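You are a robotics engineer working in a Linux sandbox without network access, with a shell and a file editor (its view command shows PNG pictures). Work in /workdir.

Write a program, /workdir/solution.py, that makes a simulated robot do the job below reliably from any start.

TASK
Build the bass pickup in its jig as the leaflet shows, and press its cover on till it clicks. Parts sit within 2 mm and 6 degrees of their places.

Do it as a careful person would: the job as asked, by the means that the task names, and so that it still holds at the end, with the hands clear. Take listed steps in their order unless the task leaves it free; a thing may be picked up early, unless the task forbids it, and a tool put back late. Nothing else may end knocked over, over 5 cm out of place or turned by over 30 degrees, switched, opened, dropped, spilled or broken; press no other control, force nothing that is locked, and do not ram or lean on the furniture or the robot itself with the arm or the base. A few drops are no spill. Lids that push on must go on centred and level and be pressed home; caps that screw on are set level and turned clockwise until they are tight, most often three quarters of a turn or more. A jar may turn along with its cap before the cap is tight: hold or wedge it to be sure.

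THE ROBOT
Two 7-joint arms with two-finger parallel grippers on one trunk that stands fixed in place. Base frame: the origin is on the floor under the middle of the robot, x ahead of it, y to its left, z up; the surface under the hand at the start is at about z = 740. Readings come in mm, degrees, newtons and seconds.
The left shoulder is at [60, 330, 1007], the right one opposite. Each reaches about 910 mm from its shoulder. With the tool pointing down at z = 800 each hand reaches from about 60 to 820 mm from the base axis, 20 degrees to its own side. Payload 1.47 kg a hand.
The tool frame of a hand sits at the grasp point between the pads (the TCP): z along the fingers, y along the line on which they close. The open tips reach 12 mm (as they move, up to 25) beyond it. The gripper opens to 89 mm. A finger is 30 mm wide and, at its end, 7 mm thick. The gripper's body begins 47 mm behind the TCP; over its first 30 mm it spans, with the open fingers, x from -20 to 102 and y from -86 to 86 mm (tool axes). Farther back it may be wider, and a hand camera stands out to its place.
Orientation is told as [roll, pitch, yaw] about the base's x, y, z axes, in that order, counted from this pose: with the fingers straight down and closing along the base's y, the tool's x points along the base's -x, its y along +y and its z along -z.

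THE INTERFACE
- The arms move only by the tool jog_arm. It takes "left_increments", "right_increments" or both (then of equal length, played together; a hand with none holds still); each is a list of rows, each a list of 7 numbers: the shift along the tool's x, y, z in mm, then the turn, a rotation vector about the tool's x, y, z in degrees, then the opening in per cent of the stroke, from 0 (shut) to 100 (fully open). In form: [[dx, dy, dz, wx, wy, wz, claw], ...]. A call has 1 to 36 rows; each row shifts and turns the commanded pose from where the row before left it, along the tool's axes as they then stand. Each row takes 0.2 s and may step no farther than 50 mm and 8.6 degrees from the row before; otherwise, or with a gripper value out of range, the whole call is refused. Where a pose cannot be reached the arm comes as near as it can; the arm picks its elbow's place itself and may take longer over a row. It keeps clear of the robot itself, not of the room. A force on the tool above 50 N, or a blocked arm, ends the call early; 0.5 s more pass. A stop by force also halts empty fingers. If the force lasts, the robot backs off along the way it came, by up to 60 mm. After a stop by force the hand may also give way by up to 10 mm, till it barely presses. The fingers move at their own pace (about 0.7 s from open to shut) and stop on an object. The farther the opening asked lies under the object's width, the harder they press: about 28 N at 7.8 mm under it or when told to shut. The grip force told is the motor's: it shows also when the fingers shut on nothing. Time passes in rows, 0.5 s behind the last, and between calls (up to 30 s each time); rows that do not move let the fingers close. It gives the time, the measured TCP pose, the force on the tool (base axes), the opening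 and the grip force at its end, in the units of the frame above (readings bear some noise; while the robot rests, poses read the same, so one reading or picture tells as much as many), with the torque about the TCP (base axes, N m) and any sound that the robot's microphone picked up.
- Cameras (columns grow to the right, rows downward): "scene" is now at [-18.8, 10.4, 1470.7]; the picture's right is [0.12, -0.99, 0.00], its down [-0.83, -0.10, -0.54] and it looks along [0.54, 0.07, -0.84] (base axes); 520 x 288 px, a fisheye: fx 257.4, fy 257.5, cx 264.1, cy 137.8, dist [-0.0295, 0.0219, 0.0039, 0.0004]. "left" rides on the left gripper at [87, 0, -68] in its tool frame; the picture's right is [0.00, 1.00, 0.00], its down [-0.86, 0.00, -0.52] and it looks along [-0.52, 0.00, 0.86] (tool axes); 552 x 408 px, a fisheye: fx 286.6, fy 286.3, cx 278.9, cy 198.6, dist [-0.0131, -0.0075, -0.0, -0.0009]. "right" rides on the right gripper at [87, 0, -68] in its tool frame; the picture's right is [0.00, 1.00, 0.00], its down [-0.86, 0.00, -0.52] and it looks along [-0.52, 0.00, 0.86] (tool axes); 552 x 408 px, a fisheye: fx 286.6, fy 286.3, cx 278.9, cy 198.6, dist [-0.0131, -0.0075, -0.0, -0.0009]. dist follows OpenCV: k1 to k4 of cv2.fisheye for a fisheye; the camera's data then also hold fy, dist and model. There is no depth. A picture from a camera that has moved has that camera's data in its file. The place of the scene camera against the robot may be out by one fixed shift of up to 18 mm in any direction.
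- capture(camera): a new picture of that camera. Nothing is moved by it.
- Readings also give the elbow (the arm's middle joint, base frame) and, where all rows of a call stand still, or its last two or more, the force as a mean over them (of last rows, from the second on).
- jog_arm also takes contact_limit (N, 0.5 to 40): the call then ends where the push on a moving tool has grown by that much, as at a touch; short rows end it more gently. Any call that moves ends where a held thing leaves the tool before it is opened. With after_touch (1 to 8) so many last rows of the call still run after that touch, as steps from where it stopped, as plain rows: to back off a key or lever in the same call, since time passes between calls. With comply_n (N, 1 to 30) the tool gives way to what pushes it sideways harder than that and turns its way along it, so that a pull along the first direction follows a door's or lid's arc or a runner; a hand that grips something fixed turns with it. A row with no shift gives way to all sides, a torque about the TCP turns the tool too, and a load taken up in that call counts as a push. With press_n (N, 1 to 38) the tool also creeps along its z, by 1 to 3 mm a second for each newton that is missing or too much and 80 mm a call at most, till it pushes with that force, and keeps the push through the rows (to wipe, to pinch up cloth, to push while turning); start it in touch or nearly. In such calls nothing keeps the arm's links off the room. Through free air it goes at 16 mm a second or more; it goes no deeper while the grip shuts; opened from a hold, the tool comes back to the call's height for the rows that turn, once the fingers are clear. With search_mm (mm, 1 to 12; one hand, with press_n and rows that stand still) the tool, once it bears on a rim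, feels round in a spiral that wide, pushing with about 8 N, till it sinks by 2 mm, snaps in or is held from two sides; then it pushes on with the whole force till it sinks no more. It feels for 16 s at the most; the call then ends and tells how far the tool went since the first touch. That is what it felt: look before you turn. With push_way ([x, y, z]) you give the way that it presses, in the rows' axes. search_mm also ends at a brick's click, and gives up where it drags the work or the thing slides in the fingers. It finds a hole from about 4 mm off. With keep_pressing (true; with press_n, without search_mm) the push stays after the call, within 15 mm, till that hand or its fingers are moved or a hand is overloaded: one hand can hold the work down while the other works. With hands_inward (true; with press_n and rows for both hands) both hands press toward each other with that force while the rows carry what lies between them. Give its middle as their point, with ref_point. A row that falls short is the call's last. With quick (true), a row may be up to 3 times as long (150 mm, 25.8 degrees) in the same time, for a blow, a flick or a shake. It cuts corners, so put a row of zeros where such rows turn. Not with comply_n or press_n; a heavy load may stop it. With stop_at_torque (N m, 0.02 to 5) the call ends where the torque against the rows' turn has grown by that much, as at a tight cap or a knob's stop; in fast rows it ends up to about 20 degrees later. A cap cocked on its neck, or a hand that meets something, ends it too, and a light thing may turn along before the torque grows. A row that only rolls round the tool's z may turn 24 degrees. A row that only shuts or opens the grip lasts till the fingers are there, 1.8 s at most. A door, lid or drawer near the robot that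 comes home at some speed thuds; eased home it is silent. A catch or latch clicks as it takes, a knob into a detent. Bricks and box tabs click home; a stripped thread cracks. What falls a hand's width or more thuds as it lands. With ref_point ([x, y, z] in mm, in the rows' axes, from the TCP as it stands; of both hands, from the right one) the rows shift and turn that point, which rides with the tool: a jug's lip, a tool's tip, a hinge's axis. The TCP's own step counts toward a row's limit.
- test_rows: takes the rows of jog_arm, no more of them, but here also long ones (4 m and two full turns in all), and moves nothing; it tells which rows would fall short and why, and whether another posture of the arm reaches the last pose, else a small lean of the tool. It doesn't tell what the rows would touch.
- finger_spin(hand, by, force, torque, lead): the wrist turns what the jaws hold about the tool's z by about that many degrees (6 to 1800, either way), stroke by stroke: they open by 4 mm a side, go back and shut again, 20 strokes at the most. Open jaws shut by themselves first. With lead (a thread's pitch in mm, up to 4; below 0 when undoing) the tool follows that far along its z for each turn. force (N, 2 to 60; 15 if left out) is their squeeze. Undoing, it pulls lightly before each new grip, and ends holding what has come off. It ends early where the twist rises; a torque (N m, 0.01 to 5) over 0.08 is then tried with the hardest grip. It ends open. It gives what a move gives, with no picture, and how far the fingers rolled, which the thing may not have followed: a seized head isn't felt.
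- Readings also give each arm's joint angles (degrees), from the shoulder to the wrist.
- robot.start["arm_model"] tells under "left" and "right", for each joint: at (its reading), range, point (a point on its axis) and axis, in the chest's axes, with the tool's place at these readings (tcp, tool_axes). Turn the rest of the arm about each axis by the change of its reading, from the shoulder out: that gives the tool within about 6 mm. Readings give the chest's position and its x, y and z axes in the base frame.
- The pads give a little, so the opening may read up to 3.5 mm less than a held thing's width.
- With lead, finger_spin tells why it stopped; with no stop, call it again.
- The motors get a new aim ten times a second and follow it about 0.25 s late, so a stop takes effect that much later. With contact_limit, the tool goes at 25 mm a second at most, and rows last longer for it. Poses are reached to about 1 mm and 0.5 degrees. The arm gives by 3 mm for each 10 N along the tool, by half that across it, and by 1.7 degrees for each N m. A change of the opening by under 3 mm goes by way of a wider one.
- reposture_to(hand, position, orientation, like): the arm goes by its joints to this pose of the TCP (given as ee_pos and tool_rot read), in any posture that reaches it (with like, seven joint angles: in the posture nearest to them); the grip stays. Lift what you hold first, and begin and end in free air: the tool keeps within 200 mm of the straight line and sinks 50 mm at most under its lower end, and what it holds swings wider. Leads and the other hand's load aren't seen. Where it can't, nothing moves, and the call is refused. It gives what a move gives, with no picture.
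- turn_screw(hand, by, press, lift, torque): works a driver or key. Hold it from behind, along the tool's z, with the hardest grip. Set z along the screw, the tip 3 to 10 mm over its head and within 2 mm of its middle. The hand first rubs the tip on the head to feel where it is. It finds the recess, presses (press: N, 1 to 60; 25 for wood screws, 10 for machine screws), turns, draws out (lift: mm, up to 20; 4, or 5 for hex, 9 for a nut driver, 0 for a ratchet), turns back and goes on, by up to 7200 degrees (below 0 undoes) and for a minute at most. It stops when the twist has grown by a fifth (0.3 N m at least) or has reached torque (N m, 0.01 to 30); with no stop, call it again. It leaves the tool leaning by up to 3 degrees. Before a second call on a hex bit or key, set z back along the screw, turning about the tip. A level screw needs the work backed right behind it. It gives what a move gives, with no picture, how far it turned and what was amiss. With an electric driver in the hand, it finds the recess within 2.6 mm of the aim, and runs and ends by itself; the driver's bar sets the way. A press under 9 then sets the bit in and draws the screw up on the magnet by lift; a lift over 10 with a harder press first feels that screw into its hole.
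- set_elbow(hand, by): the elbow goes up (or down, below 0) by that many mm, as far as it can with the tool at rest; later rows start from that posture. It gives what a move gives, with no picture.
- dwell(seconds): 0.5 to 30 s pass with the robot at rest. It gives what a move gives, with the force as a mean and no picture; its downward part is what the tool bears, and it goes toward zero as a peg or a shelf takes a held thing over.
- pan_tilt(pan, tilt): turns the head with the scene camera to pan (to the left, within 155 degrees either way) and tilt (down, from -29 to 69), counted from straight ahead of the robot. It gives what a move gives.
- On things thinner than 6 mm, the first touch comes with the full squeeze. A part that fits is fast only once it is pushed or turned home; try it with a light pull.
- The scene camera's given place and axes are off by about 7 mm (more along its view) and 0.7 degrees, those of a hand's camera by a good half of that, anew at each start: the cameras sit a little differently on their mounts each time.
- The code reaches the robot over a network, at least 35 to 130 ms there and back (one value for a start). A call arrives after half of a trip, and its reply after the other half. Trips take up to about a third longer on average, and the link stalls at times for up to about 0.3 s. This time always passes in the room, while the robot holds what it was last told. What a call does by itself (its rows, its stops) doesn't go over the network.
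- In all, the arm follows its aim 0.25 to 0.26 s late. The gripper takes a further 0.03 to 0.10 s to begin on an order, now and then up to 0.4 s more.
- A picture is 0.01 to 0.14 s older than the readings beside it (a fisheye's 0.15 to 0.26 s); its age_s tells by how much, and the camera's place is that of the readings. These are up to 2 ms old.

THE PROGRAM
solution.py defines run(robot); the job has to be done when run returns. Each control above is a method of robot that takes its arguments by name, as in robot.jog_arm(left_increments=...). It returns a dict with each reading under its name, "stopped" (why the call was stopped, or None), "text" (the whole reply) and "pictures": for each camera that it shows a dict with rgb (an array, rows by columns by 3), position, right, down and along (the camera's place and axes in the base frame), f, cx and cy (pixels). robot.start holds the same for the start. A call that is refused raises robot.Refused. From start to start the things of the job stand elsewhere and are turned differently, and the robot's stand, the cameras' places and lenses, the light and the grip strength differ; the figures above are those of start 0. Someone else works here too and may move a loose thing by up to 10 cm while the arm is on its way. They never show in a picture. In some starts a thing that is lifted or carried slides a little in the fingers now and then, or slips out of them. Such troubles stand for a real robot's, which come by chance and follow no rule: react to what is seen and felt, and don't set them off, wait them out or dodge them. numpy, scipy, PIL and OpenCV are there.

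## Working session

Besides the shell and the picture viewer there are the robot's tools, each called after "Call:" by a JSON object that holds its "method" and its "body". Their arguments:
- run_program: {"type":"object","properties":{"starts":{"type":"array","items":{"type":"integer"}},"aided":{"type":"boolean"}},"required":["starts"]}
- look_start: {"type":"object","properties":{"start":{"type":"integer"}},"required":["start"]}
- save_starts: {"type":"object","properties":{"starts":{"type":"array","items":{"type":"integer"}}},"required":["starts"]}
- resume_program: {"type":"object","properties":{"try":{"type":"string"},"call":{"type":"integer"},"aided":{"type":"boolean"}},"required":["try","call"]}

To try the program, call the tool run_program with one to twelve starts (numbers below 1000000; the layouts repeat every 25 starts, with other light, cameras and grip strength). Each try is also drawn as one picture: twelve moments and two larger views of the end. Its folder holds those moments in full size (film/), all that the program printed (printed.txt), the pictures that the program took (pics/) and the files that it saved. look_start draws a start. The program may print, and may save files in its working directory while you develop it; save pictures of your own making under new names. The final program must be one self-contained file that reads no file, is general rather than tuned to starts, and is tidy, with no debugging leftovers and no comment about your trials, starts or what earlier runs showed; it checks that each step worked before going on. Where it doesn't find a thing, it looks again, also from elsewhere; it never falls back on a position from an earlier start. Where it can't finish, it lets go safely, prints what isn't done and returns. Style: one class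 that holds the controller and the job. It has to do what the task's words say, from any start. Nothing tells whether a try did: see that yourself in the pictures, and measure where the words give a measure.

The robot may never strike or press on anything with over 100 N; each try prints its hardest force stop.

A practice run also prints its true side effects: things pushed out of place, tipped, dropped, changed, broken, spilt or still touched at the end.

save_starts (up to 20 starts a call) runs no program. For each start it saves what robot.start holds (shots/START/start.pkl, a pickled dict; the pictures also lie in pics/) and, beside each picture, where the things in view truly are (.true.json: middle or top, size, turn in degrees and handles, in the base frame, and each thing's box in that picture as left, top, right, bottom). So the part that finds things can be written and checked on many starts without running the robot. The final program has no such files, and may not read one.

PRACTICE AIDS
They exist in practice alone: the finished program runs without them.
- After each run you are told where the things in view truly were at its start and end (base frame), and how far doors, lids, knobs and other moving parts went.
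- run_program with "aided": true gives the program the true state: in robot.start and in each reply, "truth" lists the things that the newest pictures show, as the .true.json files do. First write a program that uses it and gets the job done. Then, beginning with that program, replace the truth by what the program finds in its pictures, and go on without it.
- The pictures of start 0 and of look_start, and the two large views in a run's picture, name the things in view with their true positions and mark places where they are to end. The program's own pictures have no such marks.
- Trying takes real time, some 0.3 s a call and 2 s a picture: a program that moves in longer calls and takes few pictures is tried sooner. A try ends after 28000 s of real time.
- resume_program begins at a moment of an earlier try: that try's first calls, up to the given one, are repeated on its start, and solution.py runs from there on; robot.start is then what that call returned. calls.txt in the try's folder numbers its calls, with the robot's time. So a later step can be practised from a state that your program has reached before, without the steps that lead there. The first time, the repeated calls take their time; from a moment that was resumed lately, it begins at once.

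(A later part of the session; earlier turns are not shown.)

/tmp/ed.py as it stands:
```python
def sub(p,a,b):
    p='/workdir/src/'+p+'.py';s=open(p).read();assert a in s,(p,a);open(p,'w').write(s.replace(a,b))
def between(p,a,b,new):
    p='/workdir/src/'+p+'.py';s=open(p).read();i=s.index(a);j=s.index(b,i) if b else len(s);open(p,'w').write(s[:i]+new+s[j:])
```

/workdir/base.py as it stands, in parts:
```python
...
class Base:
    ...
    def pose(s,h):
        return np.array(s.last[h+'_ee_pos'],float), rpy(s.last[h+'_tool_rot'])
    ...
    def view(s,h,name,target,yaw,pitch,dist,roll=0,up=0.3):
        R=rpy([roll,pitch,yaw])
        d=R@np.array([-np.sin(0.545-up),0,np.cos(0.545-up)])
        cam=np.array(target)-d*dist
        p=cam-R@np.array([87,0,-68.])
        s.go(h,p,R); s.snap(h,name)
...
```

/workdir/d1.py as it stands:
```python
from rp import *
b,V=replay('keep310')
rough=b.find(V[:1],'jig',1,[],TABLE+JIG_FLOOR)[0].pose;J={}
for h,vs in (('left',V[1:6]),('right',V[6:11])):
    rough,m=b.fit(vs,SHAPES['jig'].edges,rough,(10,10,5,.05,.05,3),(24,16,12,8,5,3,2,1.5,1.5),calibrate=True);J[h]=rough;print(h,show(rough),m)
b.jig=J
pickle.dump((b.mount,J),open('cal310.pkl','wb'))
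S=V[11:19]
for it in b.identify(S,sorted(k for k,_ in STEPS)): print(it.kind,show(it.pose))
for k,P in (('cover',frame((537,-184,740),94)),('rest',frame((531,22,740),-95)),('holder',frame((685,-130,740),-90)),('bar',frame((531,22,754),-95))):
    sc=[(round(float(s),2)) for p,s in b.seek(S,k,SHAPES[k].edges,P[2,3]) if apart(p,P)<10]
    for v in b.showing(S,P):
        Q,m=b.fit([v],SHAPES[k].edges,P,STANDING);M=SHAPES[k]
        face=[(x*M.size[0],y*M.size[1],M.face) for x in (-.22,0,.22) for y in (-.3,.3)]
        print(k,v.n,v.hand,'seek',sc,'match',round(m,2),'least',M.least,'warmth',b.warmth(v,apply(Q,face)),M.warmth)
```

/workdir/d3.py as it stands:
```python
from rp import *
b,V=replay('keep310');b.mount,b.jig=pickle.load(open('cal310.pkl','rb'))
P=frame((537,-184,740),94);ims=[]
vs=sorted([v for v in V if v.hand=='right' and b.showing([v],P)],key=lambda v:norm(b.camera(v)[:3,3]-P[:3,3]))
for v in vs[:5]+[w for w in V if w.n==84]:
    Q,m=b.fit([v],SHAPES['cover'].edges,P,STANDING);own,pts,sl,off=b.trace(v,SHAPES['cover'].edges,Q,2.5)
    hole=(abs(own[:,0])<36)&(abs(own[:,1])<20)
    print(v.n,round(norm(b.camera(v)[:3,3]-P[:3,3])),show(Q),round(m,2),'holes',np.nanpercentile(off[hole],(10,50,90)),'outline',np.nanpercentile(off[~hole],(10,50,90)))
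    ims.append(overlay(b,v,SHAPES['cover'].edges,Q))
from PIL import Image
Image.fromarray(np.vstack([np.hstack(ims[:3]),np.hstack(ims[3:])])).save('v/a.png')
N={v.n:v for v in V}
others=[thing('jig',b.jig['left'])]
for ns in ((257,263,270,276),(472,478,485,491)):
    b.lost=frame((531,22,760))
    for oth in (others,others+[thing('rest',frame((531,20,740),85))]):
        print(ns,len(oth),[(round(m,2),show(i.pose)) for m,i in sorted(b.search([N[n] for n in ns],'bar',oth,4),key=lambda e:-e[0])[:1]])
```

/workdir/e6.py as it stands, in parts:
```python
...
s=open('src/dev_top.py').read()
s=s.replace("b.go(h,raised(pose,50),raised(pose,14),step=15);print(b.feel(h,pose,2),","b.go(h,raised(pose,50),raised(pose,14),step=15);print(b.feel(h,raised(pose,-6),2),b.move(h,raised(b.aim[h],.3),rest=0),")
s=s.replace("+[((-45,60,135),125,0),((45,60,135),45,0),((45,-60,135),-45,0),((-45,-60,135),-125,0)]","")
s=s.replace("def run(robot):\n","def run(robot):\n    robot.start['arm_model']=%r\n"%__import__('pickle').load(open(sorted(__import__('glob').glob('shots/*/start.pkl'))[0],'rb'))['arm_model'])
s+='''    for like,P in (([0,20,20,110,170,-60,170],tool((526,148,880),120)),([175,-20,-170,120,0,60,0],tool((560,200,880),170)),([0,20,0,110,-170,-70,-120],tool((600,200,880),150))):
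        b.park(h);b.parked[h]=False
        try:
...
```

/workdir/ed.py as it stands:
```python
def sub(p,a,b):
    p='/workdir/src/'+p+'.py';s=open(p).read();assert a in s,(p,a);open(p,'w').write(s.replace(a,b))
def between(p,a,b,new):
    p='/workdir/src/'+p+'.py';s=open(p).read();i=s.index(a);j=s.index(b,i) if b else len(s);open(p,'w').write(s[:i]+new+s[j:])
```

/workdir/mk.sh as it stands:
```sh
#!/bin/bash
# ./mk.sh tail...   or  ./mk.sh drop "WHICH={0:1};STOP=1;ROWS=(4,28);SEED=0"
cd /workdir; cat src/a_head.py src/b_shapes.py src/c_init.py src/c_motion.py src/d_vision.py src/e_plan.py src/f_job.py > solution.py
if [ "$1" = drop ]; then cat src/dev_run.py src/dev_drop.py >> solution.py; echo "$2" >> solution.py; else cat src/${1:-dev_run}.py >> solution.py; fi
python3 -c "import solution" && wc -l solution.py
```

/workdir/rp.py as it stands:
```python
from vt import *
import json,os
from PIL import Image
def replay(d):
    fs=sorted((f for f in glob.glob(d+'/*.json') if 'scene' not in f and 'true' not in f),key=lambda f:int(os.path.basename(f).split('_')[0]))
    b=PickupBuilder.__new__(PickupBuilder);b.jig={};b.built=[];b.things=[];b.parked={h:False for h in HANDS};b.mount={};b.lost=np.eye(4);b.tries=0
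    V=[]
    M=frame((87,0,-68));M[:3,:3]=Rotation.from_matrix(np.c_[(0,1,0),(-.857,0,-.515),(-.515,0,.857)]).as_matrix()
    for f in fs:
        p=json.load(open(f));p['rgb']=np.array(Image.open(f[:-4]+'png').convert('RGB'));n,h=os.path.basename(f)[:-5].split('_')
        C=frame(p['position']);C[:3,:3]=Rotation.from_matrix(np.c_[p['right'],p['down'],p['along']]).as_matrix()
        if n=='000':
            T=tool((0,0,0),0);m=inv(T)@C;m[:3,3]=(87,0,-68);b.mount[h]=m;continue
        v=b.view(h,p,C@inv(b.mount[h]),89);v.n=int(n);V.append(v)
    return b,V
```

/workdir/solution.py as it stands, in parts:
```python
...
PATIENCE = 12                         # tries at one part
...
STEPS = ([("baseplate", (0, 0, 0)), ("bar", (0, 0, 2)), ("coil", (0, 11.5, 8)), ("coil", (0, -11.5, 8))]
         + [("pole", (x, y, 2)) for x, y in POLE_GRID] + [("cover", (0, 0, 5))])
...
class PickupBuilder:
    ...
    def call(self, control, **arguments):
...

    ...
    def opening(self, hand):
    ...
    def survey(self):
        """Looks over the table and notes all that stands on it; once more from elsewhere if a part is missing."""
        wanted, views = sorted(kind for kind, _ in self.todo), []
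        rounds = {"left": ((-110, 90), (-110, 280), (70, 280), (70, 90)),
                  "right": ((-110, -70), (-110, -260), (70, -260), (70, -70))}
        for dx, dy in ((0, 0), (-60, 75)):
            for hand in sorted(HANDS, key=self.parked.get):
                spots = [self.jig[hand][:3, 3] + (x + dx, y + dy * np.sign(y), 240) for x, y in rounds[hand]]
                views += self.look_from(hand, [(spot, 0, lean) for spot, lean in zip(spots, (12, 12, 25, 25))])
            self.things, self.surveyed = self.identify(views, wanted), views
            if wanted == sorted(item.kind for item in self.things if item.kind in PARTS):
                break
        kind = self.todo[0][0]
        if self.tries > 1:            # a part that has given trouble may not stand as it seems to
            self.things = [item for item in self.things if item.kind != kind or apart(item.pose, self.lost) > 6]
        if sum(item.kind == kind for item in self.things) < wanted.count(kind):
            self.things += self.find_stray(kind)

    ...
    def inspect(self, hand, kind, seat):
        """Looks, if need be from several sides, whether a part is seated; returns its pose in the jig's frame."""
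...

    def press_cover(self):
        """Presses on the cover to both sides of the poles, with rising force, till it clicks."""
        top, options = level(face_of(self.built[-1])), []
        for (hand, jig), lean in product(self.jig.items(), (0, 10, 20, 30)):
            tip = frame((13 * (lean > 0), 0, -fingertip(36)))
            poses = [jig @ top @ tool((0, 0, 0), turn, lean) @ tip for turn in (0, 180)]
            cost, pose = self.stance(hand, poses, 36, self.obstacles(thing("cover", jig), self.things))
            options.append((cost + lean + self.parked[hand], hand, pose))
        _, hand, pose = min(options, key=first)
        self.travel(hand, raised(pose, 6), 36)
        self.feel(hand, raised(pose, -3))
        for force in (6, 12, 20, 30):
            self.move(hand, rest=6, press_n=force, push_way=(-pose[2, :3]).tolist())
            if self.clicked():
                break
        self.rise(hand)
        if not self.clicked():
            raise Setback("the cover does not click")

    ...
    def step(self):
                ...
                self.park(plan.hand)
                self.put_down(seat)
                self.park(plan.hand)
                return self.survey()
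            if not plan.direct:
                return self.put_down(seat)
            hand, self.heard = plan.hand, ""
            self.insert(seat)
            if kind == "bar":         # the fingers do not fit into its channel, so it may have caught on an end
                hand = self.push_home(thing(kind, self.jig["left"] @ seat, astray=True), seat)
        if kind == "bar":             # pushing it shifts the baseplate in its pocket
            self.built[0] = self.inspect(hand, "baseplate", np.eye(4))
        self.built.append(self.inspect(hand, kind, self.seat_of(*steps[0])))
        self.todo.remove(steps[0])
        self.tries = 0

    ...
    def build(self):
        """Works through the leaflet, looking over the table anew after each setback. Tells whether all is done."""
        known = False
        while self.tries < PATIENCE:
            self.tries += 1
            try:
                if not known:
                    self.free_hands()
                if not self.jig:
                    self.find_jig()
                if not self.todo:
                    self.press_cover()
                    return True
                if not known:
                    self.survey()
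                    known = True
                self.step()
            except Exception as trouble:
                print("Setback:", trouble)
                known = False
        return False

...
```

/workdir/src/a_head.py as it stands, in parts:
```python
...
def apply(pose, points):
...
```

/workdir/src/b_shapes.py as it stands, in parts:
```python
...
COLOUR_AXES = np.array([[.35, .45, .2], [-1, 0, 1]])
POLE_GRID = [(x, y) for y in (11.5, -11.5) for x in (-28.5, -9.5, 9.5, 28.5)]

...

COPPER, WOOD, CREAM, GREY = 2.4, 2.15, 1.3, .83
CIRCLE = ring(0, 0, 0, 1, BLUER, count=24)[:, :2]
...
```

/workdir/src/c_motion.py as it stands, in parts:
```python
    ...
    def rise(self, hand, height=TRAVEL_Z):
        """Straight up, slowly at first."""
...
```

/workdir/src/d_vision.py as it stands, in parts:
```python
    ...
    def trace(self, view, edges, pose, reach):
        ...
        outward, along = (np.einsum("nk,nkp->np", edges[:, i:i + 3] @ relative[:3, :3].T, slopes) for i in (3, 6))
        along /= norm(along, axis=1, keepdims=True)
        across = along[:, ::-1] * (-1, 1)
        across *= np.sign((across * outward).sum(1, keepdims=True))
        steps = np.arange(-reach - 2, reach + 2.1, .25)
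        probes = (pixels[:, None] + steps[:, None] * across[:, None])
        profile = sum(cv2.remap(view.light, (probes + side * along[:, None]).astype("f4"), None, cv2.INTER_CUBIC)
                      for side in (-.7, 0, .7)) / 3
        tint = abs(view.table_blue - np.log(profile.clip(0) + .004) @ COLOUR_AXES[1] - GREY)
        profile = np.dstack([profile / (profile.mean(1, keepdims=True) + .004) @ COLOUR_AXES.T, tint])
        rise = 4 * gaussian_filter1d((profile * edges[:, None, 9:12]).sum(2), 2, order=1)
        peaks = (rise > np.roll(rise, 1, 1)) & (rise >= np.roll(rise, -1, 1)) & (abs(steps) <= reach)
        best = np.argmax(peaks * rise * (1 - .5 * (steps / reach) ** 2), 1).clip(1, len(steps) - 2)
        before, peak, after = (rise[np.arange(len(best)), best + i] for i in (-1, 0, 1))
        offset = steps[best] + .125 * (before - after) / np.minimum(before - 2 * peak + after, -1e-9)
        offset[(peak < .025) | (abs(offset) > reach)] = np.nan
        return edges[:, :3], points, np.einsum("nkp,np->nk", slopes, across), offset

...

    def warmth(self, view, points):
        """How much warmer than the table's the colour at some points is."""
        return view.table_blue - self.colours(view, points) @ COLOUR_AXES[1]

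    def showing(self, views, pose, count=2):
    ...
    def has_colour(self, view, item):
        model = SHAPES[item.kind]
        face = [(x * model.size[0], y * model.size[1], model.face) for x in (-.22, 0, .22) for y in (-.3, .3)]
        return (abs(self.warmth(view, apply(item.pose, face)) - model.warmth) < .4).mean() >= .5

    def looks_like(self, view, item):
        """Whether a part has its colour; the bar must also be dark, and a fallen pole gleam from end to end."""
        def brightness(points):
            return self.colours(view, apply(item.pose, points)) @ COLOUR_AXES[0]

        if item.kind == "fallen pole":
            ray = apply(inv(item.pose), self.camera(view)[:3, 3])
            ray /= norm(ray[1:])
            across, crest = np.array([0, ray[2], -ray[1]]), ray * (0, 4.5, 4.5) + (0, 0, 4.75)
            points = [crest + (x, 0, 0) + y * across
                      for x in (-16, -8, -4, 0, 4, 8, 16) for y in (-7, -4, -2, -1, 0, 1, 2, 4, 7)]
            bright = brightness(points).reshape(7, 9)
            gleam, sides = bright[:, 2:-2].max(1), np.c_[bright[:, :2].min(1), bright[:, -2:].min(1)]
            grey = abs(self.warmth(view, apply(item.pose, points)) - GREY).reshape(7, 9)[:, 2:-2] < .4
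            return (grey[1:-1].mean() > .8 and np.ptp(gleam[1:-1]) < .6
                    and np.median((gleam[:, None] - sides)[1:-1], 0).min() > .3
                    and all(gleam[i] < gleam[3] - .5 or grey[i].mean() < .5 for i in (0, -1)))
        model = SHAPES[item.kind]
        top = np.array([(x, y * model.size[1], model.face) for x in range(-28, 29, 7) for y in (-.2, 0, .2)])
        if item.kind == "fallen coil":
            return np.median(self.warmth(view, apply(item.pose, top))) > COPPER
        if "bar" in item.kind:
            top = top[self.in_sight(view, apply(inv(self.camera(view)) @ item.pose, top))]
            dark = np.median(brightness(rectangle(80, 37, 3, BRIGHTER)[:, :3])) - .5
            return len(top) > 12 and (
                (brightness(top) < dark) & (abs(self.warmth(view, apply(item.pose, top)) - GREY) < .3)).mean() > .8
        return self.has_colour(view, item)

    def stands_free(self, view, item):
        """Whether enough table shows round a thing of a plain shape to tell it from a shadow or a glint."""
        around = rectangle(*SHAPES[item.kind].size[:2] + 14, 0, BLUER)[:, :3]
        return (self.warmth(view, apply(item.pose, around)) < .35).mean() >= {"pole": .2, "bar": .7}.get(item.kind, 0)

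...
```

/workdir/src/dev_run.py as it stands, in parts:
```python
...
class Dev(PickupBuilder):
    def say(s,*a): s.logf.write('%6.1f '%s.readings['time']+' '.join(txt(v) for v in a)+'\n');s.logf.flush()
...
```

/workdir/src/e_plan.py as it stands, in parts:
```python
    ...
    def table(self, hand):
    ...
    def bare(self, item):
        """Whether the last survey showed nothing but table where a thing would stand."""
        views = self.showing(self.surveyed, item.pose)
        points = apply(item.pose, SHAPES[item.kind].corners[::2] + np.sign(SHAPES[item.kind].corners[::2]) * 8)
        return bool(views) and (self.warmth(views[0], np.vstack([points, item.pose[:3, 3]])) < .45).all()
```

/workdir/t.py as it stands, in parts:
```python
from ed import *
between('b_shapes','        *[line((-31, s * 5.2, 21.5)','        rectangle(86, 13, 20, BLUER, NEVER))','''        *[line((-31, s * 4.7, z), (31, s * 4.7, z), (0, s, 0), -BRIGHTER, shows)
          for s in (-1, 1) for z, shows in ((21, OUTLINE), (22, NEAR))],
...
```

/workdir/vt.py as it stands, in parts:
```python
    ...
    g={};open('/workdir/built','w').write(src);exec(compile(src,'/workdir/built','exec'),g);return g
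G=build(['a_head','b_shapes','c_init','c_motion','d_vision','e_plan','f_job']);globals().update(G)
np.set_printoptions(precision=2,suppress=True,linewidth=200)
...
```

```bash
cd /workdir; python3 - <<'E'
from ed import *
sub('d_vision','''        tint = abs(view.table_blue - np.log(profile.clip(0) + .004) @ COLOUR_AXES[1] - GREY)
''','''        burnt = (profile > BURNT).mean(2)
        tint = abs(view.table_blue - np.log(profile.clip(0) + .004) @ COLOUR_AXES[1] - GREY)
''')
sub('d_vision','''        before, peak, after = (rise[np.arange(len(best)), best + i] for i in (-1, 0, 1))
        offset = steps[best] + .125 * (before - after) / np.minimum(before - 2 * peak + after, -1e-9)
''','''        each = np.arange(len(best))
        before, peak, after = (rise[each, best + i] for i in (-1, 0, 1))
        offset = steps[best] + .125 * (before - after) / np.minimum(before - 2 * peak + after, -1e-9)
        offset += GLARE * (burnt[each, best + 6] - burnt[each, best - 6])
''')
sub('b_shapes','''POLE_GRID =''','''BURNT = .93                           # from this much light on, a picture may not show all of it
GLARE = .5                            # a burnt-out patch spreads by this many pixels
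POLE_GRID =''')
sub('d_vision','''    def warmth(self, view, points):
        """How much warmer than the table's the colour at some points is."""
        return view.table_blue - self.colours(view, points) @ COLOUR_AXES[1]
''','''    def warmth(self, view, points, expected):
        """How much warmer than expected the colour at some points is, unless burning out accounts for that."""
        colours = self.colours(view, points)
        excess = view.table_blue - colours @ COLOUR_AXES[1] - expected
        red, _, blue = colours.T > np.log(BURNT)
        return np.where(np.where(excess < 0, red, blue & ~red), 0, excess)
''')
sub('d_vision','(abs(self.warmth(view, apply(item.pose, face)) - model.warmth) < .4)','(abs(self.warmth(view, apply(item.pose, face), model.warmth)) < .4)')
sub('d_vision','abs(self.warmth(view, apply(item.pose, points)) - GREY)','abs(self.warmth(view, apply(item.pose, points), GREY))')
sub('d_vision','np.median(self.warmth(view, apply(item.pose, top))) > COPPER','np.median(self.warmth(view, apply(item.pose, top), COPPER)) > 0')
sub('d_vision','abs(self.warmth(view, apply(item.pose, top)) - GREY)','abs(self.warmth(view, apply(item.pose, top), GREY))')
sub('d_vision','''        return (self.warmth(view, apply(item.pose, around)) < .35).mean() >= {"pole": .2, "bar": .7}.get(item.kind, 0)''','''        table = self.warmth(view, apply(item.pose, around), BLUE) < .35
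        return table.mean() >= {"pole": .2, "bar": .7}.get(item.kind, 0)''')
sub('e_plan','np.vstack([points, item.pose[:3, 3]])) < .45','np.vstack([points, item.pose[:3, 3]]), BLUE) < .45')
sub('b_shapes','COPPER, WOOD, CREAM, GREY = 2.4, 2.15, 1.3, .83','COPPER, WOOD, CREAM, GREY, BLUE = 2.4, 2.15, 1.3, .83, 0.')
E
grep -n "warmth(" src/[c-f]_*.py | wc -l; python3 d1.py | cut -c1-150 2>&1 | head -24; python3 d3.py
```

```text
7
left [674.87  58.48 759.04   0.04  -0.05 -90.11] 0.9283962726826875
right [675.03  59.93 758.56   0.07  -0.01 -90.  ] 0.905116741182315
jig [674.87  58.48 759.04   0.04  -0.05 -90.11]
holder [ 685.   -130.55  739.91    0.      0.     89.91]
cover [ 536.62 -184.39  740.05    0.      0.     94.38]
baseplate [559.12 260.63 740.29   0.     0.   144.47]
rest [531.3   20.88 740.31   0.     0.    84.99]
coil [707.14 354.58 740.26   0.     0.    16.88]
coil [546.27 142.05 740.32   0.     0.     5.97]
pole [464.56 174.58 740.02   0.     0.    -0.  ]
pole [502.99 -57.   740.05   0.     0.     0.03]
pole [755.14  86.21 740.04   0.     0.    -0.03]
pole [611.9  -96.6  740.04   0.     0.    -0.1 ]
pole [749.5  -27.18 740.06   0.     0.     0.  ]
pole [591.61 -32.44 740.05   0.     0.     0.  ]
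pole [ 617.28 -139.91  740.04    0.      0.     -0.08]
pole [580.71  22.7  740.05   0.     0.    -0.  ]
bar [531.73  20.73 753.89   0.     0.    85.06]
leaflet [816.14  22.79 740.75   0.     0.   -96.57]
678 190 [ 536.91 -184.37  739.69    0.03   -0.02   94.39] 1.0 holes [-0.17  0.01  0.2 ] outline [-0.12 -0.01  0.19]
672 211 [ 536.5  -184.08  740.06   -0.      0.02   94.25] 1.0 holes [-0.26 -0.01  0.19] outline [-0.2   0.    0.18]
685 230 [ 537.3  -183.86  740.12    0.01    0.01   94.23] 1.0 holes [-0.24 -0.07  0.14] outline [-0.05  0.1   0.21]
666 240 [ 536.71 -183.47  740.13   -0.      0.06   94.22] 0.94 holes [-0.48 -0.16  0.03] outline [-0.12  0.07  0.5 ]
1749 257 [ 536.66 -184.57  740.29    0.01   -0.01   94.43] 0.89 holes [-0.8  -0.34  0.  ] outline [-0.07  0.13  0.32]
84 261 [ 536.62 -184.39  740.02    0.01   -0.01   94.37] 1.0 holes [-0.5  -0.2   0.05] outline [-0.16  0.09  0.32]
(257, 263, 270, 276) 1 []
(257, 263, 270, 276) 2 [(np.float64(0.88), array([531.48,  20.11, 753.88,   0.33,  -0.05,  85.01]))]
(472, 478, 485, 491) 1 [(np.float64(0.49), array([528.02,  20.82, 748.19,   2.88,  17.16,  94.28]))]
(472, 478, 485, 491) 2 [(np.float64(0.92), array([531.28,  20.12, 754.14,  -0.06,   0.18,  85.11]))]Traceback (most recent call last):
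  File "/workdir/d1.py", line 15, in <module>
    print(k,v.n,v.hand,'seek',sc,'match',round(m,2),'least',M.least,'warmth',b.warmth(v,apply(Q,face)),M.warmth)
                                                                             ~~~~~~~~^^^^^^^^^^^^^^^^^
TypeError: PickupBuilder.warmth() missing 1 required positional argument: 'expected'
```

```bash
cd /workdir; python3 - <<'E'
from ed import *
sub('f_job','''        if kind == "bar":             # pushing it shifts the baseplate in its pocket
            self.built[0] = self.inspect(hand, "baseplate", np.eye(4))
''','''        if kind == "bar":
            self.check_baseplate(hand)
''')
sub('f_job','''    def press_cover(self):''','''    def check_baseplate(self, hand):
        """Work on the bar shifts the baseplate, so that counts as undone till it is seen to sit in its pocket."""
        self.built, self.todo = [], list(STEPS)
        self.built, self.todo = [self.inspect(hand, "baseplate", np.eye(4))], STEPS[1:]

    def press_cover(self):''')
sub('e_plan','''        kind = self.todo[0][0]
        if self.tries > 1: ''','''        kind = self.todo[0][0]
        if kind == "bar" and self.tries > 2:
            self.check_baseplate(hand)
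        if self.tries > 1: ''')
sub('f_job','''        known = False
        while self.tries < PATIENCE:''','''        known, setbacks = False, 0
        while self.tries < PATIENCE and setbacks < 3 * PATIENCE:''')
sub('f_job','''                print("Setback:", trouble)
                known = False''','''                print("Setback:", trouble)
                known, setbacks = False, setbacks + 1''')
E
cat > src/dev_expo.py <<'E'
def _look(s,hand):
    s.call("dwell",seconds=.5);o=s.robot.capture(camera=hand);p=dict(o['pictures'][hand]);L=(p['rgb']/255.)**2.2
    if not hasattr(s,'gain'):
        s.gain={};s.target=(.5,.62,.03)[int(abs(s.robot.start['left_ee_pos'][0]+s.robot.start['right_ee_pos'][1])*10)%3];print('exposure',s.target)
    if hand not in s.gain:
        bl=np.log(L[...,2]+.004)-np.log(L[...,0]+.004);s.gain[hand]=s.target/np.median(L[bl>np.percentile(bl,92)-.25][:,1]);s.say('gain',hand,s.gain[hand])
    a=255*(L*s.gain[hand]).clip(0,1)**(1/2.2)
    if s.target<.1: a=a+np.random.default_rng(len(s.shots)).normal(0,1.5,a.shape)
    p['rgb']=np.round(a).clip(0,255).astype('u1')
    v=s.view(hand,p,s.pose(hand),s.opening(hand));v.n=len(s.shots)
    s.truth=o.get('truth') or []
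    s.shots.append((hand,v.lens,v.tool,v.opening,s.truth));return v
Dev.look=_look
E
./mk.sh; cat src/dev_expo.py >> solution.py; python3 -c "import solution"; rm -rf runs/048*/pics runs/0[01]*/shots.pkl
```

```text
1496 solution.py
```

Call:
{"method": "run_program", "body": {"starts": [310,200,201,202,203,204,207,212,213,216,221,222], "aided": true}}

```text
start 310: the program ran to its end; ended at 649 s after 475 calls; force stops 0; side effects: none; picture: runs/052_start310/film.png
truly, at the start (base frame, mm): pickup baseplate middle [559.0, 263.0, 751.0], turned 144.0 degrees; ferrite bar middle [531.0, 22.0, 757.0], turned -95.0 degrees; wound coil middle [707.0, 356.0, 746.0], turned -163.0 degrees; wound coil middle [546.0, 143.0, 746.0], turned -174.0 degrees; pole piece middle [464.0, 176.0, 752.0], turned 99.0 degrees; pole piece middle [618.0, -139.0, 752.0], turned -58.0 degrees; pole piece middle [581.0, 24.0, 752.0], turned 171.0 degrees; pole piece middle [612.0, -96.0, 752.0], turned -108.0 degrees; pole piece middle [592.0, -32.0, 752.0], turned -16.0 degrees; pole piece middle [750.0, -28.0, 752.0], turned -65.0 degrees; pole piece middle [503.0, -57.0, 752.0], turned 152.0 degrees; pole piece middle [755.0, 87.0, 752.0], turned -55.0 degrees; pickup cover middle [537.0, -184.0, 750.0], turned 94.0 degrees; magnet rest middle [531.0, 22.0, 747.0], turned -95.0 degrees; pole holder middle [685.0, -130.0, 747.0], turned -90.0 degrees
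truly, at the end (base frame, mm): pole piece middle [686.0, 89.0, 773.0], turned 102.0 degrees; pole piece middle [663.0, 70.0, 773.0], turned -72.0 degrees; pole piece middle [686.0, 51.0, 773.0], turned 169.0 degrees; pole piece middle [663.0, 89.0, 773.0], turned -74.0 degrees; pole piece middle [686.0, 32.0, 773.0], turned -14.0 degrees; pole piece middle [663.0, 51.0, 773.0], turned -62.0 degrees; pole piece middle [686.0, 70.0, 773.0], turned 169.0 degrees; pole piece middle [663.0, 32.0, 773.0], turned -15.0 degrees; pickup cover middle [675.0, 60.0, 773.0], turned 90.0 degrees
exposure 0.62
The pickup is built and its cover has clicked.
built 13 robot time 649.2 real 714

start 200: the program ran to its end; ended at 732 s after 515 calls; force stops 0; side effects: none; picture: runs/052_start200/film.png
truly, at the start (base frame, mm): pickup baseplate middle [588.0, 238.0, 750.0], turned -102.0 degrees; ferrite bar middle [541.0, 103.0, 757.0], turned -97.0 degrees; wound coil middle [603.0, 36.0, 746.0], turned -95.0 degrees; wound coil middle [699.0, 322.0, 746.0], turned 147.0 degrees; pole piece middle [491.0, 215.0, 752.0], turned 129.0 degrees; pole piece middle [683.0, 192.0, 752.0], turned 156.0 degrees; pole piece middle [575.0, -75.0, 752.0], turned 37.0 degrees; pole piece middle [759.0, 115.0, 752.0], turned -86.0 degrees; pole piece middle [503.0, -90.0, 752.0], turned 81.0 degrees; pole piece middle [671.0, 261.0, 752.0], turned 5.0 degrees; pole piece middle [558.0, -3.0, 752.0], turned 38.0 degrees; pole piece middle [592.0, 159.0, 752.0], turned 63.0 degrees; pickup cover middle [531.0, -176.0, 750.0], turned 173.0 degrees; magnet rest middle [541.0, 103.0, 747.0], turned -97.0 degrees; pole holder middle [685.0, -130.0, 747.0], turned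 -90.0 degrees
truly, at the end (base frame, mm): pole piece middle [686.0, 89.0, 773.0], turned 133.0 degrees; pole piece middle [663.0, 51.0, 773.0], turned 138.0 degrees; pole piece middle [686.0, 32.0, 773.0], turned 49.0 degrees; pole piece middle [663.0, 32.0, 773.0], turned -58.0 degrees; pole piece middle [687.0, 70.0, 773.0], turned 104.0 degrees; pole piece middle [664.0, 70.0, 773.0], turned -12.0 degrees; pole piece middle [686.0, 51.0, 773.0], turned 38.0 degrees; pole piece middle [663.0, 89.0, 773.0], turned 63.0 degrees; pickup cover middle [675.0, 60.0, 773.0], turned 90.0 degrees; magnet rest middle [541.0, 103.0, 747.0], turned -97.0 degrees
exposure 0.5
The pickup is built and its cover has clicked.
built 13 robot time 732.1 real 788

start 201: the program ran to its end; ended at 808 s after 583 calls; force stops 0; side effects: none; picture: runs/052_start201/film.png
truly, at the start (base frame, mm): pickup baseplate middle [536.0, 199.0, 750.0], turned -108.0 degrees; ferrite bar middle [515.0, -15.0, 757.0], turned -90.0 degrees; wound coil middle [599.0, 104.0, 746.0], turned 18.0 degrees; wound coil middle [702.0, 105.0, 746.0], turned -91.0 degrees; pole piece middle [691.0, -394.0, 752.0], turned -159.0 degrees; pole piece middle [726.0, -375.0, 752.0], turned -150.0 degrees; pole piece middle [766.0, -276.0, 752.0], turned 74.0 degrees; pole piece middle [606.0, -268.0, 752.0], turned -78.0 degrees; pole piece middle [600.0, 43.0, 752.0], turned 117.0 degrees; pole piece middle [766.0, -186.0, 752.0], turned -128.0 degrees; pole piece middle [747.0, -72.0, 752.0], turned -82.0 degrees; pole piece middle [505.0, -360.0, 752.0], turned -45.0 degrees; pickup cover middle [515.0, -147.0, 750.0], turned -14.0 degrees; magnet rest middle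 [515.0, -15.0, 747.0], turned -90.0 degrees; pole holder middle [685.0, -230.0, 747.0], turned -90.0 degrees
truly, at the end (base frame, mm): pickup baseplate middle [675.0, -40.0, 769.0], turned -90.0 degrees; ferrite bar middle [675.0, -40.0, 764.0], turned -90.0 degrees; wound coil middle [686.0, -40.0, 773.0], turned 90.0 degrees; wound coil middle [664.0, -40.0, 773.0], turned -90.0 degrees; pole piece middle [686.0, -31.0, 773.0], turned 157.0 degrees; pole piece middle [664.0, -68.0, 773.0], turned -117.0 degrees; pole piece middle [663.0, -30.0, 773.0], turned -54.0 degrees; pickup cover middle [675.0, -40.0, 773.0], turned 90.0 degrees; pole holder middle [685.0, -230.0, 747.0], turned -90.0 degrees
exposure 0.62
Setback: the coil is no longer where it was
The pickup is built and its cover has clicked.
built 13 robot time 808.2 real 863

start 202: the program ran to its end; ended at 731 s after 518 calls; force stops 0; side effects: none; picture: runs/052_start202/film.png
truly, at the start (base frame, mm): pickup baseplate middle [446.0, 225.0, 751.0], turned -139.0 degrees; ferrite bar middle [459.0, 71.0, 757.0], turned -105.0 degrees; wound coil middle [621.0, 312.0, 746.0], turned 33.0 degrees; wound coil middle [636.0, 205.0, 746.0], turned 55.0 degrees; pole piece middle [509.0, -151.0, 752.0], turned -92.0 degrees; pole piece middle [421.0, -22.0, 752.0], turned 12.0 degrees; pole piece middle [642.0, -77.0, 752.0], turned 169.0 degrees; pole piece middle [675.0, 88.0, 752.0], turned 153.0 degrees; pole piece middle [366.0, 147.0, 752.0], turned -79.0 degrees; pole piece middle [749.0, -172.0, 752.0], turned -42.0 degrees; pole piece middle [457.0, -48.0, 752.0], turned 25.0 degrees; pole piece middle [616.0, -239.0, 752.0], turned 37.0 degrees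; pickup cover middle [416.0, -166.0, 750.0], turned -46.0 degrees; magnet rest middle [459.0, 71.0, 747.0], turned -105.0 degrees; pole holder middle [585.0, -130.0, 747.0], turned -90.0 degrees
truly, at the end (base frame, mm): pickup baseplate middle [575.0, 60.0, 769.0], turned 90.0 degrees; wound coil middle [586.0, 60.0, 773.0], turned -90.0 degrees; wound coil middle [564.0, 60.0, 773.0], turned -90.0 degrees; pole piece middle [586.0, 32.0, 773.0], turned -81.0 degrees; pole piece middle [587.0, 70.0, 773.0], turned 31.0 degrees; pole piece middle [564.0, 70.0, 773.0], turned 125.0 degrees; pole piece middle [564.0, 51.0, 773.0], turned -152.0 degrees; pole piece middle [587.0, 88.0, 773.0], turned -85.0 degrees; pole piece middle [586.0, 50.0, 773.0], turned 40.0 degrees; pole piece middle [564.0, 89.0, 773.0], turned 66.0 degrees; pickup cover middle [575.0, 60.0, 773.0], turned 90.0 degrees; tuning machine middle [655.0, -574.0, 758.0], turned -90.0 degrees; tuning machine middle [656.0, -636.0, 758.0], turned -90.0 degrees; pole holder middle [585.0, -130.0, 747.0], turned -90.0 degrees; magnet rest middle [459.0, 71.0, 747.0], turned -105.0 degrees
exposure 0.5
Setback: the coil is no longer where it was
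The pickup is built and its cover has clicked.
built 13 robot time 731.4 real 788

start 203: the program ran to its end; ended at 656 s after 480 calls; force stops 0; side effects: none; picture: runs/052_start203/film.png
truly, at the start (base frame, mm): pickup baseplate middle [518.0, 202.0, 750.0], turned 65.0 degrees; ferrite bar middle [441.0, 34.0, 757.0], turned -95.0 degrees; wound coil middle [661.0, 234.0, 746.0], turned 36.0 degrees; wound coil middle [651.0, 141.0, 746.0], turned 168.0 degrees; pole piece middle [506.0, 6.0, 752.0], turned 168.0 degrees; pole piece middle [474.0, -198.0, 752.0], turned 3.0 degrees; pole piece middle [582.0, -362.0, 752.0], turned -102.0 degrees; pole piece middle [697.0, -75.0, 752.0], turned -63.0 degrees; pole piece middle [569.0, -188.0, 752.0], turned -179.0 degrees; pole piece middle [543.0, 122.0, 752.0], turned 62.0 degrees; pole piece middle [524.0, -185.0, 752.0], turned -74.0 degrees; pickup cover middle [502.0, -103.0, 750.0], turned -126.0 degrees; magnet rest middle [441.0, 34.0, 747.0], turned -95.0 degrees; pole holder middle [635.0, -180.0, 747.0], turned -90.0 degrees
truly, at the end (base frame, mm): pickup baseplate middle [625.0, 10.0, 769.0], turned -90.0 degrees; wound coil middle [613.0, 11.0, 773.0], turned -90.0 degrees; wound coil middle [637.0, 10.0, 773.0], turned 90.0 degrees; pole piece middle [636.0, 20.0, 773.0], turned 158.0 degrees; pole piece middle [637.0, 39.0, 773.0], turned 25.0 degrees; pole piece middle [613.0, 20.0, 773.0], turned -72.0 degrees; pole piece middle [614.0, -18.0, 773.0], turned -32.0 degrees; pole piece middle [613.0, 39.0, 773.0], turned -160.0 degrees; pole piece middle [637.0, -18.0, 773.0], turned 68.0 degrees; pole piece middle [636.0, 1.0, 773.0], turned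 -55.0 degrees; pole piece middle [613.0, 1.0, 773.0], turned -60.0 degrees; pickup cover middle [625.0, 10.0, 773.0], turned -90.0 degrees; pole holder middle [635.0, -180.0, 747.0], turned -90.0 degrees
exposure 0.03
The pickup is built and its cover has clicked.
built 13 robot time 655.7 real 719

start 204: the program ran to its end; ended at 674 s after 478 calls; force stops 0; side effects: none; picture: runs/052_start204/film.png
truly, at the start (base frame, mm): pickup baseplate middle [508.0, 157.0, 751.0], turned -170.0 degrees; ferrite bar middle [517.0, -23.0, 757.0], turned -96.0 degrees; wound coil middle [617.0, 221.0, 746.0], turned 131.0 degrees; wound coil middle [740.0, 186.0, 746.0], turned -146.0 degrees; pole piece middle [587.0, 18.0, 752.0], turned 63.0 degrees; pole piece middle [592.0, 111.0, 752.0], turned -75.0 degrees; pole piece middle [602.0, -303.0, 752.0], turned -123.0 degrees; pole piece middle [632.0, -303.0, 752.0], turned 95.0 degrees; pole piece middle [496.0, 67.0, 752.0], turned 124.0 degrees; pole piece middle [582.0, -264.0, 752.0], turned 27.0 degrees; pole piece middle [521.0, -222.0, 752.0], turned -114.0 degrees; pole piece middle [451.0, -79.0, 752.0], turned 68.0 degrees; pickup cover middle [570.0, -142.0, 750.0], turned -143.0 degrees; magnet rest middle [517.0, -23.0, 747.0], turned -96.0 degrees; pole holder middle [685.0, -180.0, 747.0], turned -90.0 degrees
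truly, at the end (base frame, mm): pickup baseplate middle [675.0, 11.0, 769.0], turned 90.0 degrees; wound coil middle [687.0, 10.0, 773.0], turned 90.0 degrees; wound coil middle [664.0, 10.0, 773.0], turned 90.0 degrees; pole piece middle [664.0, 39.0, 773.0], turned 63.0 degrees; pole piece middle [664.0, 20.0, 773.0], turned -103.0 degrees; pole piece middle [664.0, 1.0, 773.0], turned -94.0 degrees; pole piece middle [663.0, -18.0, 773.0], turned 133.0 degrees; pole piece middle [687.0, 20.0, 773.0], turned 117.0 degrees; pole piece middle [686.0, -18.0, 773.0], turned 67.0 degrees; pole piece middle [687.0, 1.0, 773.0], turned -103.0 degrees; pole piece middle [687.0, 39.0, 773.0], turned 79.0 degrees; pickup cover middle [675.0, 11.0, 773.0], turned -90.0 degrees
exposure 0.62
The pickup is built and its cover has clicked.
built 13 robot time 673.6 real 719

start 207: the program ran to its end; ended at 1114 s after 771 calls; force stops 0; side effects: none; picture: runs/052_start207/film.png
truly, at the start (base frame, mm): pickup baseplate middle [421.0, 377.0, 750.0], turned 120.0 degrees; ferrite bar middle [471.0, 85.0, 757.0], turned -83.0 degrees; wound coil middle [536.0, 277.0, 746.0], turned 161.0 degrees; wound coil middle [455.0, 222.0, 746.0], turned 100.0 degrees; pole piece middle [469.0, -29.0, 752.0], turned 4.0 degrees; pole piece middle [547.0, 23.0, 752.0], turned -122.0 degrees; pole piece middle [662.0, -146.0, 752.0], turned -28.0 degrees; pole piece middle [641.0, -230.0, 752.0], turned 33.0 degrees; pole piece middle [502.0, -120.0, 752.0], turned 23.0 degrees; pole piece middle [399.0, 36.0, 752.0], turned -151.0 degrees; pole piece middle [661.0, -38.0, 752.0], turned -101.0 degrees; pickup cover middle [428.0, -178.0, 750.0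], turned 84.0 degrees; magnet rest middle [471.0, 85.0, 747.0], turned -83.0 degrees; pole holder middle [585.0, -80.0, 747.0], turned -90.0 degrees; leaflet middle [802.0, 101.0, 873.0], turned -94.0 degrees
truly, at the end (base frame, mm): pickup baseplate middle [575.0, 110.0, 769.0], turned 90.0 degrees; wound coil middle [563.0, 110.0, 773.0], turned 90.0 degrees; wound coil middle [586.0, 111.0, 773.0], turned 90.0 degrees; pole piece middle [586.0, 120.0, 773.0], turned 34.0 degrees; pole piece middle [587.0, 82.0, 773.0], turned -60.0 degrees; pole piece middle [563.0, 101.0, 773.0], turned 55.0 degrees; pole piece middle [563.0, 139.0, 773.0], turned 53.0 degrees; pole piece middle [563.0, 82.0, 773.0], turned -78.0 degrees; pole piece middle [586.0, 101.0, 773.0], turned 34.0 degrees; pole piece middle [586.0, 139.0, 773.0], turned -125.0 degrees; pole piece middle [563.0, 120.0, 773.0], turned -146.0 degrees; pickup cover middle [575.0, 110.0, 773.0], turned 90.0 degrees; tuning machine middle [655.0, -524.0, 758.0], turned -90.0 degrees; tuning machine middle [655.0, -586.0, 758.0], turned -90.0 degrees; magnet rest middle [470.0, 85.0, 747.0], turned -83.0 degrees; tuning machine middle [737.0, -524.0, 758.0], turned -90.0 degrees
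exposure 0.62
Setback: the bar is not to be seen
The pickup is built and its cover has clicked.
built 13 robot time 1114.2 real 1179

start 212: the program ran to its end; ended at 709 s after 489 calls; force stops 0; side effects: none; picture: runs/052_start212/film.png
truly, at the start (base frame, mm): pickup baseplate middle [482.0, 97.0, 750.0], turned 16.0 degrees; ferrite bar middle [485.0, -90.0, 757.0], turned -90.0 degrees; wound coil middle [628.0, 93.0, 746.0], turned -51.0 degrees; wound coil middle [738.0, 168.0, 746.0], turned 85.0 degrees; pole piece middle [537.0, 0.0, 752.0], turned 105.0 degrees; pole piece middle [539.0, -73.0, 752.0], turned -29.0 degrees; pole piece middle [728.0, -29.0, 752.0], turned 80.0 degrees; pole piece middle [694.0, -335.0, 752.0], turned -86.0 degrees; pole piece middle [668.0, 13.0, 752.0], turned 125.0 degrees; pole piece middle [528.0, -342.0, 752.0], turned 137.0 degrees; pole piece middle [505.0, -406.0, 752.0], turned -112.0 degrees; pole piece middle [710.0, -205.0, 752.0], turned -54.0 degrees; pickup cover middle [512.0, -215.0, 750.0], turned -56.0 degrees; magnet rest middle [485.0, -90.0, 747.0], turned -90.0 degrees; pole holder middle [635.0, -280.0, 747.0], turned -90.0 degrees
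truly, at the end (base frame, mm): pickup baseplate middle [625.0, -90.0, 769.0], turned -90.0 degrees; wound coil middle [637.0, -90.0, 773.0], turned 90.0 degrees; wound coil middle [613.0, -90.0, 773.0], turned -90.0 degrees; pole piece middle [637.0, -100.0, 773.0], turned 101.0 degrees; pole piece middle [637.0, -119.0, 773.0], turned -43.0 degrees; pole piece middle [614.0, -119.0, 773.0], turned 98.0 degrees; pole piece middle [613.0, -81.0, 773.0], turned -57.0 degrees; pole piece middle [614.0, -62.0, 773.0], turned 89.0 degrees; pole piece middle [637.0, -81.0, 773.0], turned 168.0 degrees; pole piece middle [613.0, -100.0, 773.0], turned -115.0 degrees; pickup cover middle [625.0, -90.0, 773.0], turned 90.0 degrees; pole holder middle [635.0, -280.0, 747.0], turned -90.0 degrees; magnet rest middle [485.0, -90.0, 747.0], turned -90.0 degrees
exposure 0.03
The pickup is built and its cover has clicked.
built 13 robot time 708.7 real 775

start 213: the program ran to its end; ended at 659 s after 480 calls; force stops 0; side effects: none; picture: runs/052_start213/film.png
truly, at the start (base frame, mm): pickup baseplate middle [499.0, 149.0, 750.0], turned 177.0 degrees; ferrite bar middle [567.0, -72.0, 757.0], turned -86.0 degrees; wound coil middle [591.0, 186.0, 746.0], turned 102.0 degrees; wound coil middle [735.0, 115.0, 746.0], turned -105.0 degrees; pole piece middle [669.0, 107.0, 752.0], turned 22.0 degrees; pole piece middle [651.0, 64.0, 752.0], turned -143.0 degrees; pole piece middle [558.0, -230.0, 752.0], turned -168.0 degrees; pole piece middle [747.0, -173.0, 752.0], turned 14.0 degrees; pole piece middle [520.0, -154.0, 752.0], turned 45.0 degrees; pole piece middle [577.0, 17.0, 752.0], turned 115.0 degrees; pole piece middle [563.0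, -144.0, 752.0], turned -7.0 degrees; pole piece middle [502.0, -94.0, 752.0], turned -165.0 degrees; pickup cover middle [577.0, -393.0, 750.0], turned -33.0 degrees; magnet rest middle [567.0, -72.0, 747.0], turned -86.0 degrees; pole holder middle [685.0, -230.0, 747.0], turned -90.0 degrees; leaflet middle [905.0, 63.0, 873.0], turned -92.0 degrees
truly, at the end (base frame, mm): pickup baseplate middle [676.0, -40.0, 769.0], turned -90.0 degrees; ferrite bar middle [675.0, -40.0, 764.0], turned -90.0 degrees; wound coil middle [687.0, -40.0, 773.0], turned 90.0 degrees; wound coil middle [664.0, -40.0, 773.0], turned -90.0 degrees; pole piece middle [664.0, -49.0, 773.0], turned 15.0 degrees; pole piece middle [664.0, -30.0, 773.0], turned 177.0 degrees; pole piece middle [687.0, -49.0, 773.0], turned -159.0 degrees; pole piece middle [664.0, -69.0, 773.0], turned -50.0 degrees; pole piece middle [686.0, -31.0, 773.0], turned 64.0 degrees; pole piece middle [664.0, -12.0, 773.0], turned 105.0 degrees; pole piece middle [687.0, -68.0, 773.0], turned 10.0 degrees; pole piece middle [687.0, -12.0, 773.0], turned -160.0 degrees; pickup cover middle [676.0, -40.0, 773.0], turned 90.0 degrees; pole holder middle [685.0, -230.0, 747.0], turned -90.0 degrees
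exposure 0.03
The pickup is built and its cover has clicked.
built 13 robot time 658.5 real 712

start 216: the program ran to its end; ended at 738 s after 514 calls; force stops 0; side effects: none; picture: runs/052_start216/film.png
truly, at the start (base frame, mm): pickup baseplate middle [530.0, 55.0, 750.0], turned 100.0 degrees; ferrite bar middle [512.0, -107.0, 757.0], turned -108.0 degrees; wound coil middle [706.0, -111.0, 746.0], turned -96.0 degrees; wound coil middle [590.0, 162.0, 746.0], turned -138.0 degrees; pole piece middle [564.0, -326.0, 752.0], turned 37.0 degrees; pole piece middle [557.0, -385.0, 752.0], turned -89.0 degrees; pole piece middle [701.0, -343.0, 752.0], turned -35.0 degrees; pole piece middle [586.0, -463.0, 752.0], turned 60.0 degrees; pole piece middle [443.0, 21.0, 752.0], turned 108.0 degrees; pole piece middle [561.0, -214.0, 752.0], turned 140.0 degrees; pole piece middle [591.0, -10.0, 752.0], turned 40.0 degrees; pole piece middle [454.0, -95.0, 752.0], turned 69.0 degrees; pickup cover middle [469.0, -263.0, 750.0], turned -88.0 degrees; pole holder middle [635.0, -280.0, 747.0], turned -90.0 degrees; magnet rest middle [512.0, -107.0, 747.0], turned -108.0 degrees; leaflet middle [851.0, -111.0, 873.0], turned -87.0 degrees
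truly, at the end (base frame, mm): pickup baseplate middle [625.0, -89.0, 769.0], turned 90.0 degrees; ferrite bar middle [624.0, -89.0, 764.0], turned -90.0 degrees; wound coil middle [613.0, -89.0, 773.0], turned 90.0 degrees; wound coil middle [637.0, -90.0, 773.0], turned 90.0 degrees; pole piece middle [613.0, -61.0, 773.0], turned 62.0 degrees; pole piece middle [636.0, -99.0, 773.0], turned -71.0 degrees; pole piece middle [613.0, -99.0, 773.0], turned 46.0 degrees; pole piece middle [613.0, -80.0, 773.0], turned 113.0 degrees; pole piece middle [636.0, -61.0, 773.0], turned 82.0 degrees; pole piece middle [637.0, -118.0, 773.0], turned 150.0 degrees; pole piece middle [613.0, -118.0, 773.0], turned -35.0 degrees; pole piece middle [636.0, -80.0, 773.0], turned 60.0 degrees; pickup cover middle [625.0, -89.0, 773.0], turned -90.0 degrees; pole holder middle [635.0, -280.0, 747.0], turned -90.0 degrees; magnet rest middle [512.0, -107.0, 747.0], turned -108.0 degrees
exposure 0.5
Setback: the baseplate is no longer where it was
The pickup is built and its cover has clicked.
built 13 robot time 738.2 real 806

start 221: the program ran to its end; ended at 661 s after 481 calls; force stops 0; side effects: none; picture: runs/052_start221/film.png
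truly, at the start (base frame, mm): pickup baseplate middle [618.0, 273.0, 750.0], turned -160.0 degrees; ferrite bar middle [498.0, -11.0, 757.0], turned -97.0 degrees; wound coil middle [623.0, 164.0, 746.0], turned 129.0 degrees; wound coil middle [754.0, 142.0, 746.0], turned 26.0 degrees; pole piece middle [578.0, -32.0, 752.0], turned -159.0 degrees; pole piece middle [503.0, -195.0, 752.0], turned 124.0 degrees; pole piece middle [777.0, -167.0, 752.0], turned 88.0 degrees; pole piece middle [627.0, -115.0, 752.0], turned 177.0 degrees; pole piece middle [561.0, -275.0, 752.0], turned -52.0 degrees; pole piece middle [780.0, 13.0, 752.0], turned -156.0 degrees; pole piece middle [755.0, -134.0, 752.0], turned -133.0 degrees; pickup cover middle [593.0, -198.0, 750.0], turned 87.0 degrees; magnet rest middle [498.0, -11.0, 747.0], turned -97.0 degrees; pole holder middle [685.0, -180.0, 747.0], turned -90.0 degrees
truly, at the end (base frame, mm): pickup baseplate middle [675.0, 11.0, 769.0], turned 90.0 degrees; ferrite bar middle [675.0, 11.0, 764.0], turned -90.0 degrees; wound coil middle [687.0, 11.0, 773.0], turned 90.0 degrees; wound coil middle [664.0, 11.0, 773.0], turned -90.0 degrees; pole piece middle [686.0, 1.0, 773.0], turned -163.0 degrees; pole piece middle [664.0, -17.0, 773.0], turned -168.0 degrees; pole piece middle [687.0, 39.0, 773.0], turned 140.0 degrees; pole piece middle [664.0, 20.0, 773.0], turned 114.0 degrees; pole piece middle [686.0, -17.0, 773.0], turned -164.0 degrees; pole piece middle [664.0, 2.0, 773.0], turned -144.0 degrees; pole piece middle [664.0, 39.0, 773.0], turned -117.0 degrees; pickup cover middle [675.0, 11.0, 773.0], turned 90.0 degrees
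exposure 0.03
The pickup is built and its cover has clicked.
built 13 robot time 661.2 real 733

start 222: the program ran to its end; ended at 733 s after 516 calls; force stops 0; side effects: none; picture: runs/052_start222/film.png
truly, at the start (base frame, mm): pickup baseplate middle [741.0, 119.0, 750.0], turned 144.0 degrees; ferrite bar middle [526.0, 2.0, 757.0], turned -106.0 degrees; wound coil middle [533.0, 160.0, 746.0], turned 3.0 degrees; wound coil middle [781.0, -88.0, 746.0], turned -91.0 degrees; pole piece middle [616.0, -223.0, 752.0], turned 22.0 degrees; pole piece middle [663.0, 100.0, 752.0], turned 104.0 degrees; pole piece middle [604.0, -382.0, 752.0], turned 171.0 degrees; pole piece middle [508.0, -78.0, 752.0], turned 4.0 degrees; pole piece middle [756.0, -261.0, 752.0], turned 29.0 degrees; pole piece middle [595.0, -118.0, 752.0], turned -176.0 degrees; pole piece middle [724.0, -349.0, 752.0], turned 162.0 degrees; pole piece middle [555.0, -101.0, 752.0], turned 91.0 degrees; pickup cover middle [530.0, -239.0, 750.0], turned -142.0 degrees; magnet rest middle [526.0, 2.0, 747.0], turned -106.0 degrees
truly, at the end (base frame, mm): pickup baseplate middle [675.0, -40.0, 769.0], turned 90.0 degrees; wound coil middle [687.0, -40.0, 773.0], turned 90.0 degrees; wound coil middle [664.0, -40.0, 773.0], turned -90.0 degrees; pole piece middle [664.0, -11.0, 773.0], turned 45.0 degrees; pole piece middle [664.0, -30.0, 773.0], turned 98.0 degrees; pole piece middle [687.0, -68.0, 773.0], turned -172.0 degrees; pole piece middle [687.0, -11.0, 773.0], turned -12.0 degrees; pole piece middle [664.0, -69.0, 773.0], turned 119.0 degrees; pole piece middle [687.0, -49.0, 773.0], turned -165.0 degrees; pole piece middle [687.0,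 -30.0, 773.0], turned 81.0 degrees; pickup cover middle [675.0, -40.0, 773.0], turned -90.0 degrees; pole holder middle [685.0, -230.0, 747.0], turned -90.0 degrees
exposure 0.62
The pickup is built and its cover has clicked.
built 13 robot time 732.8 real 802
```

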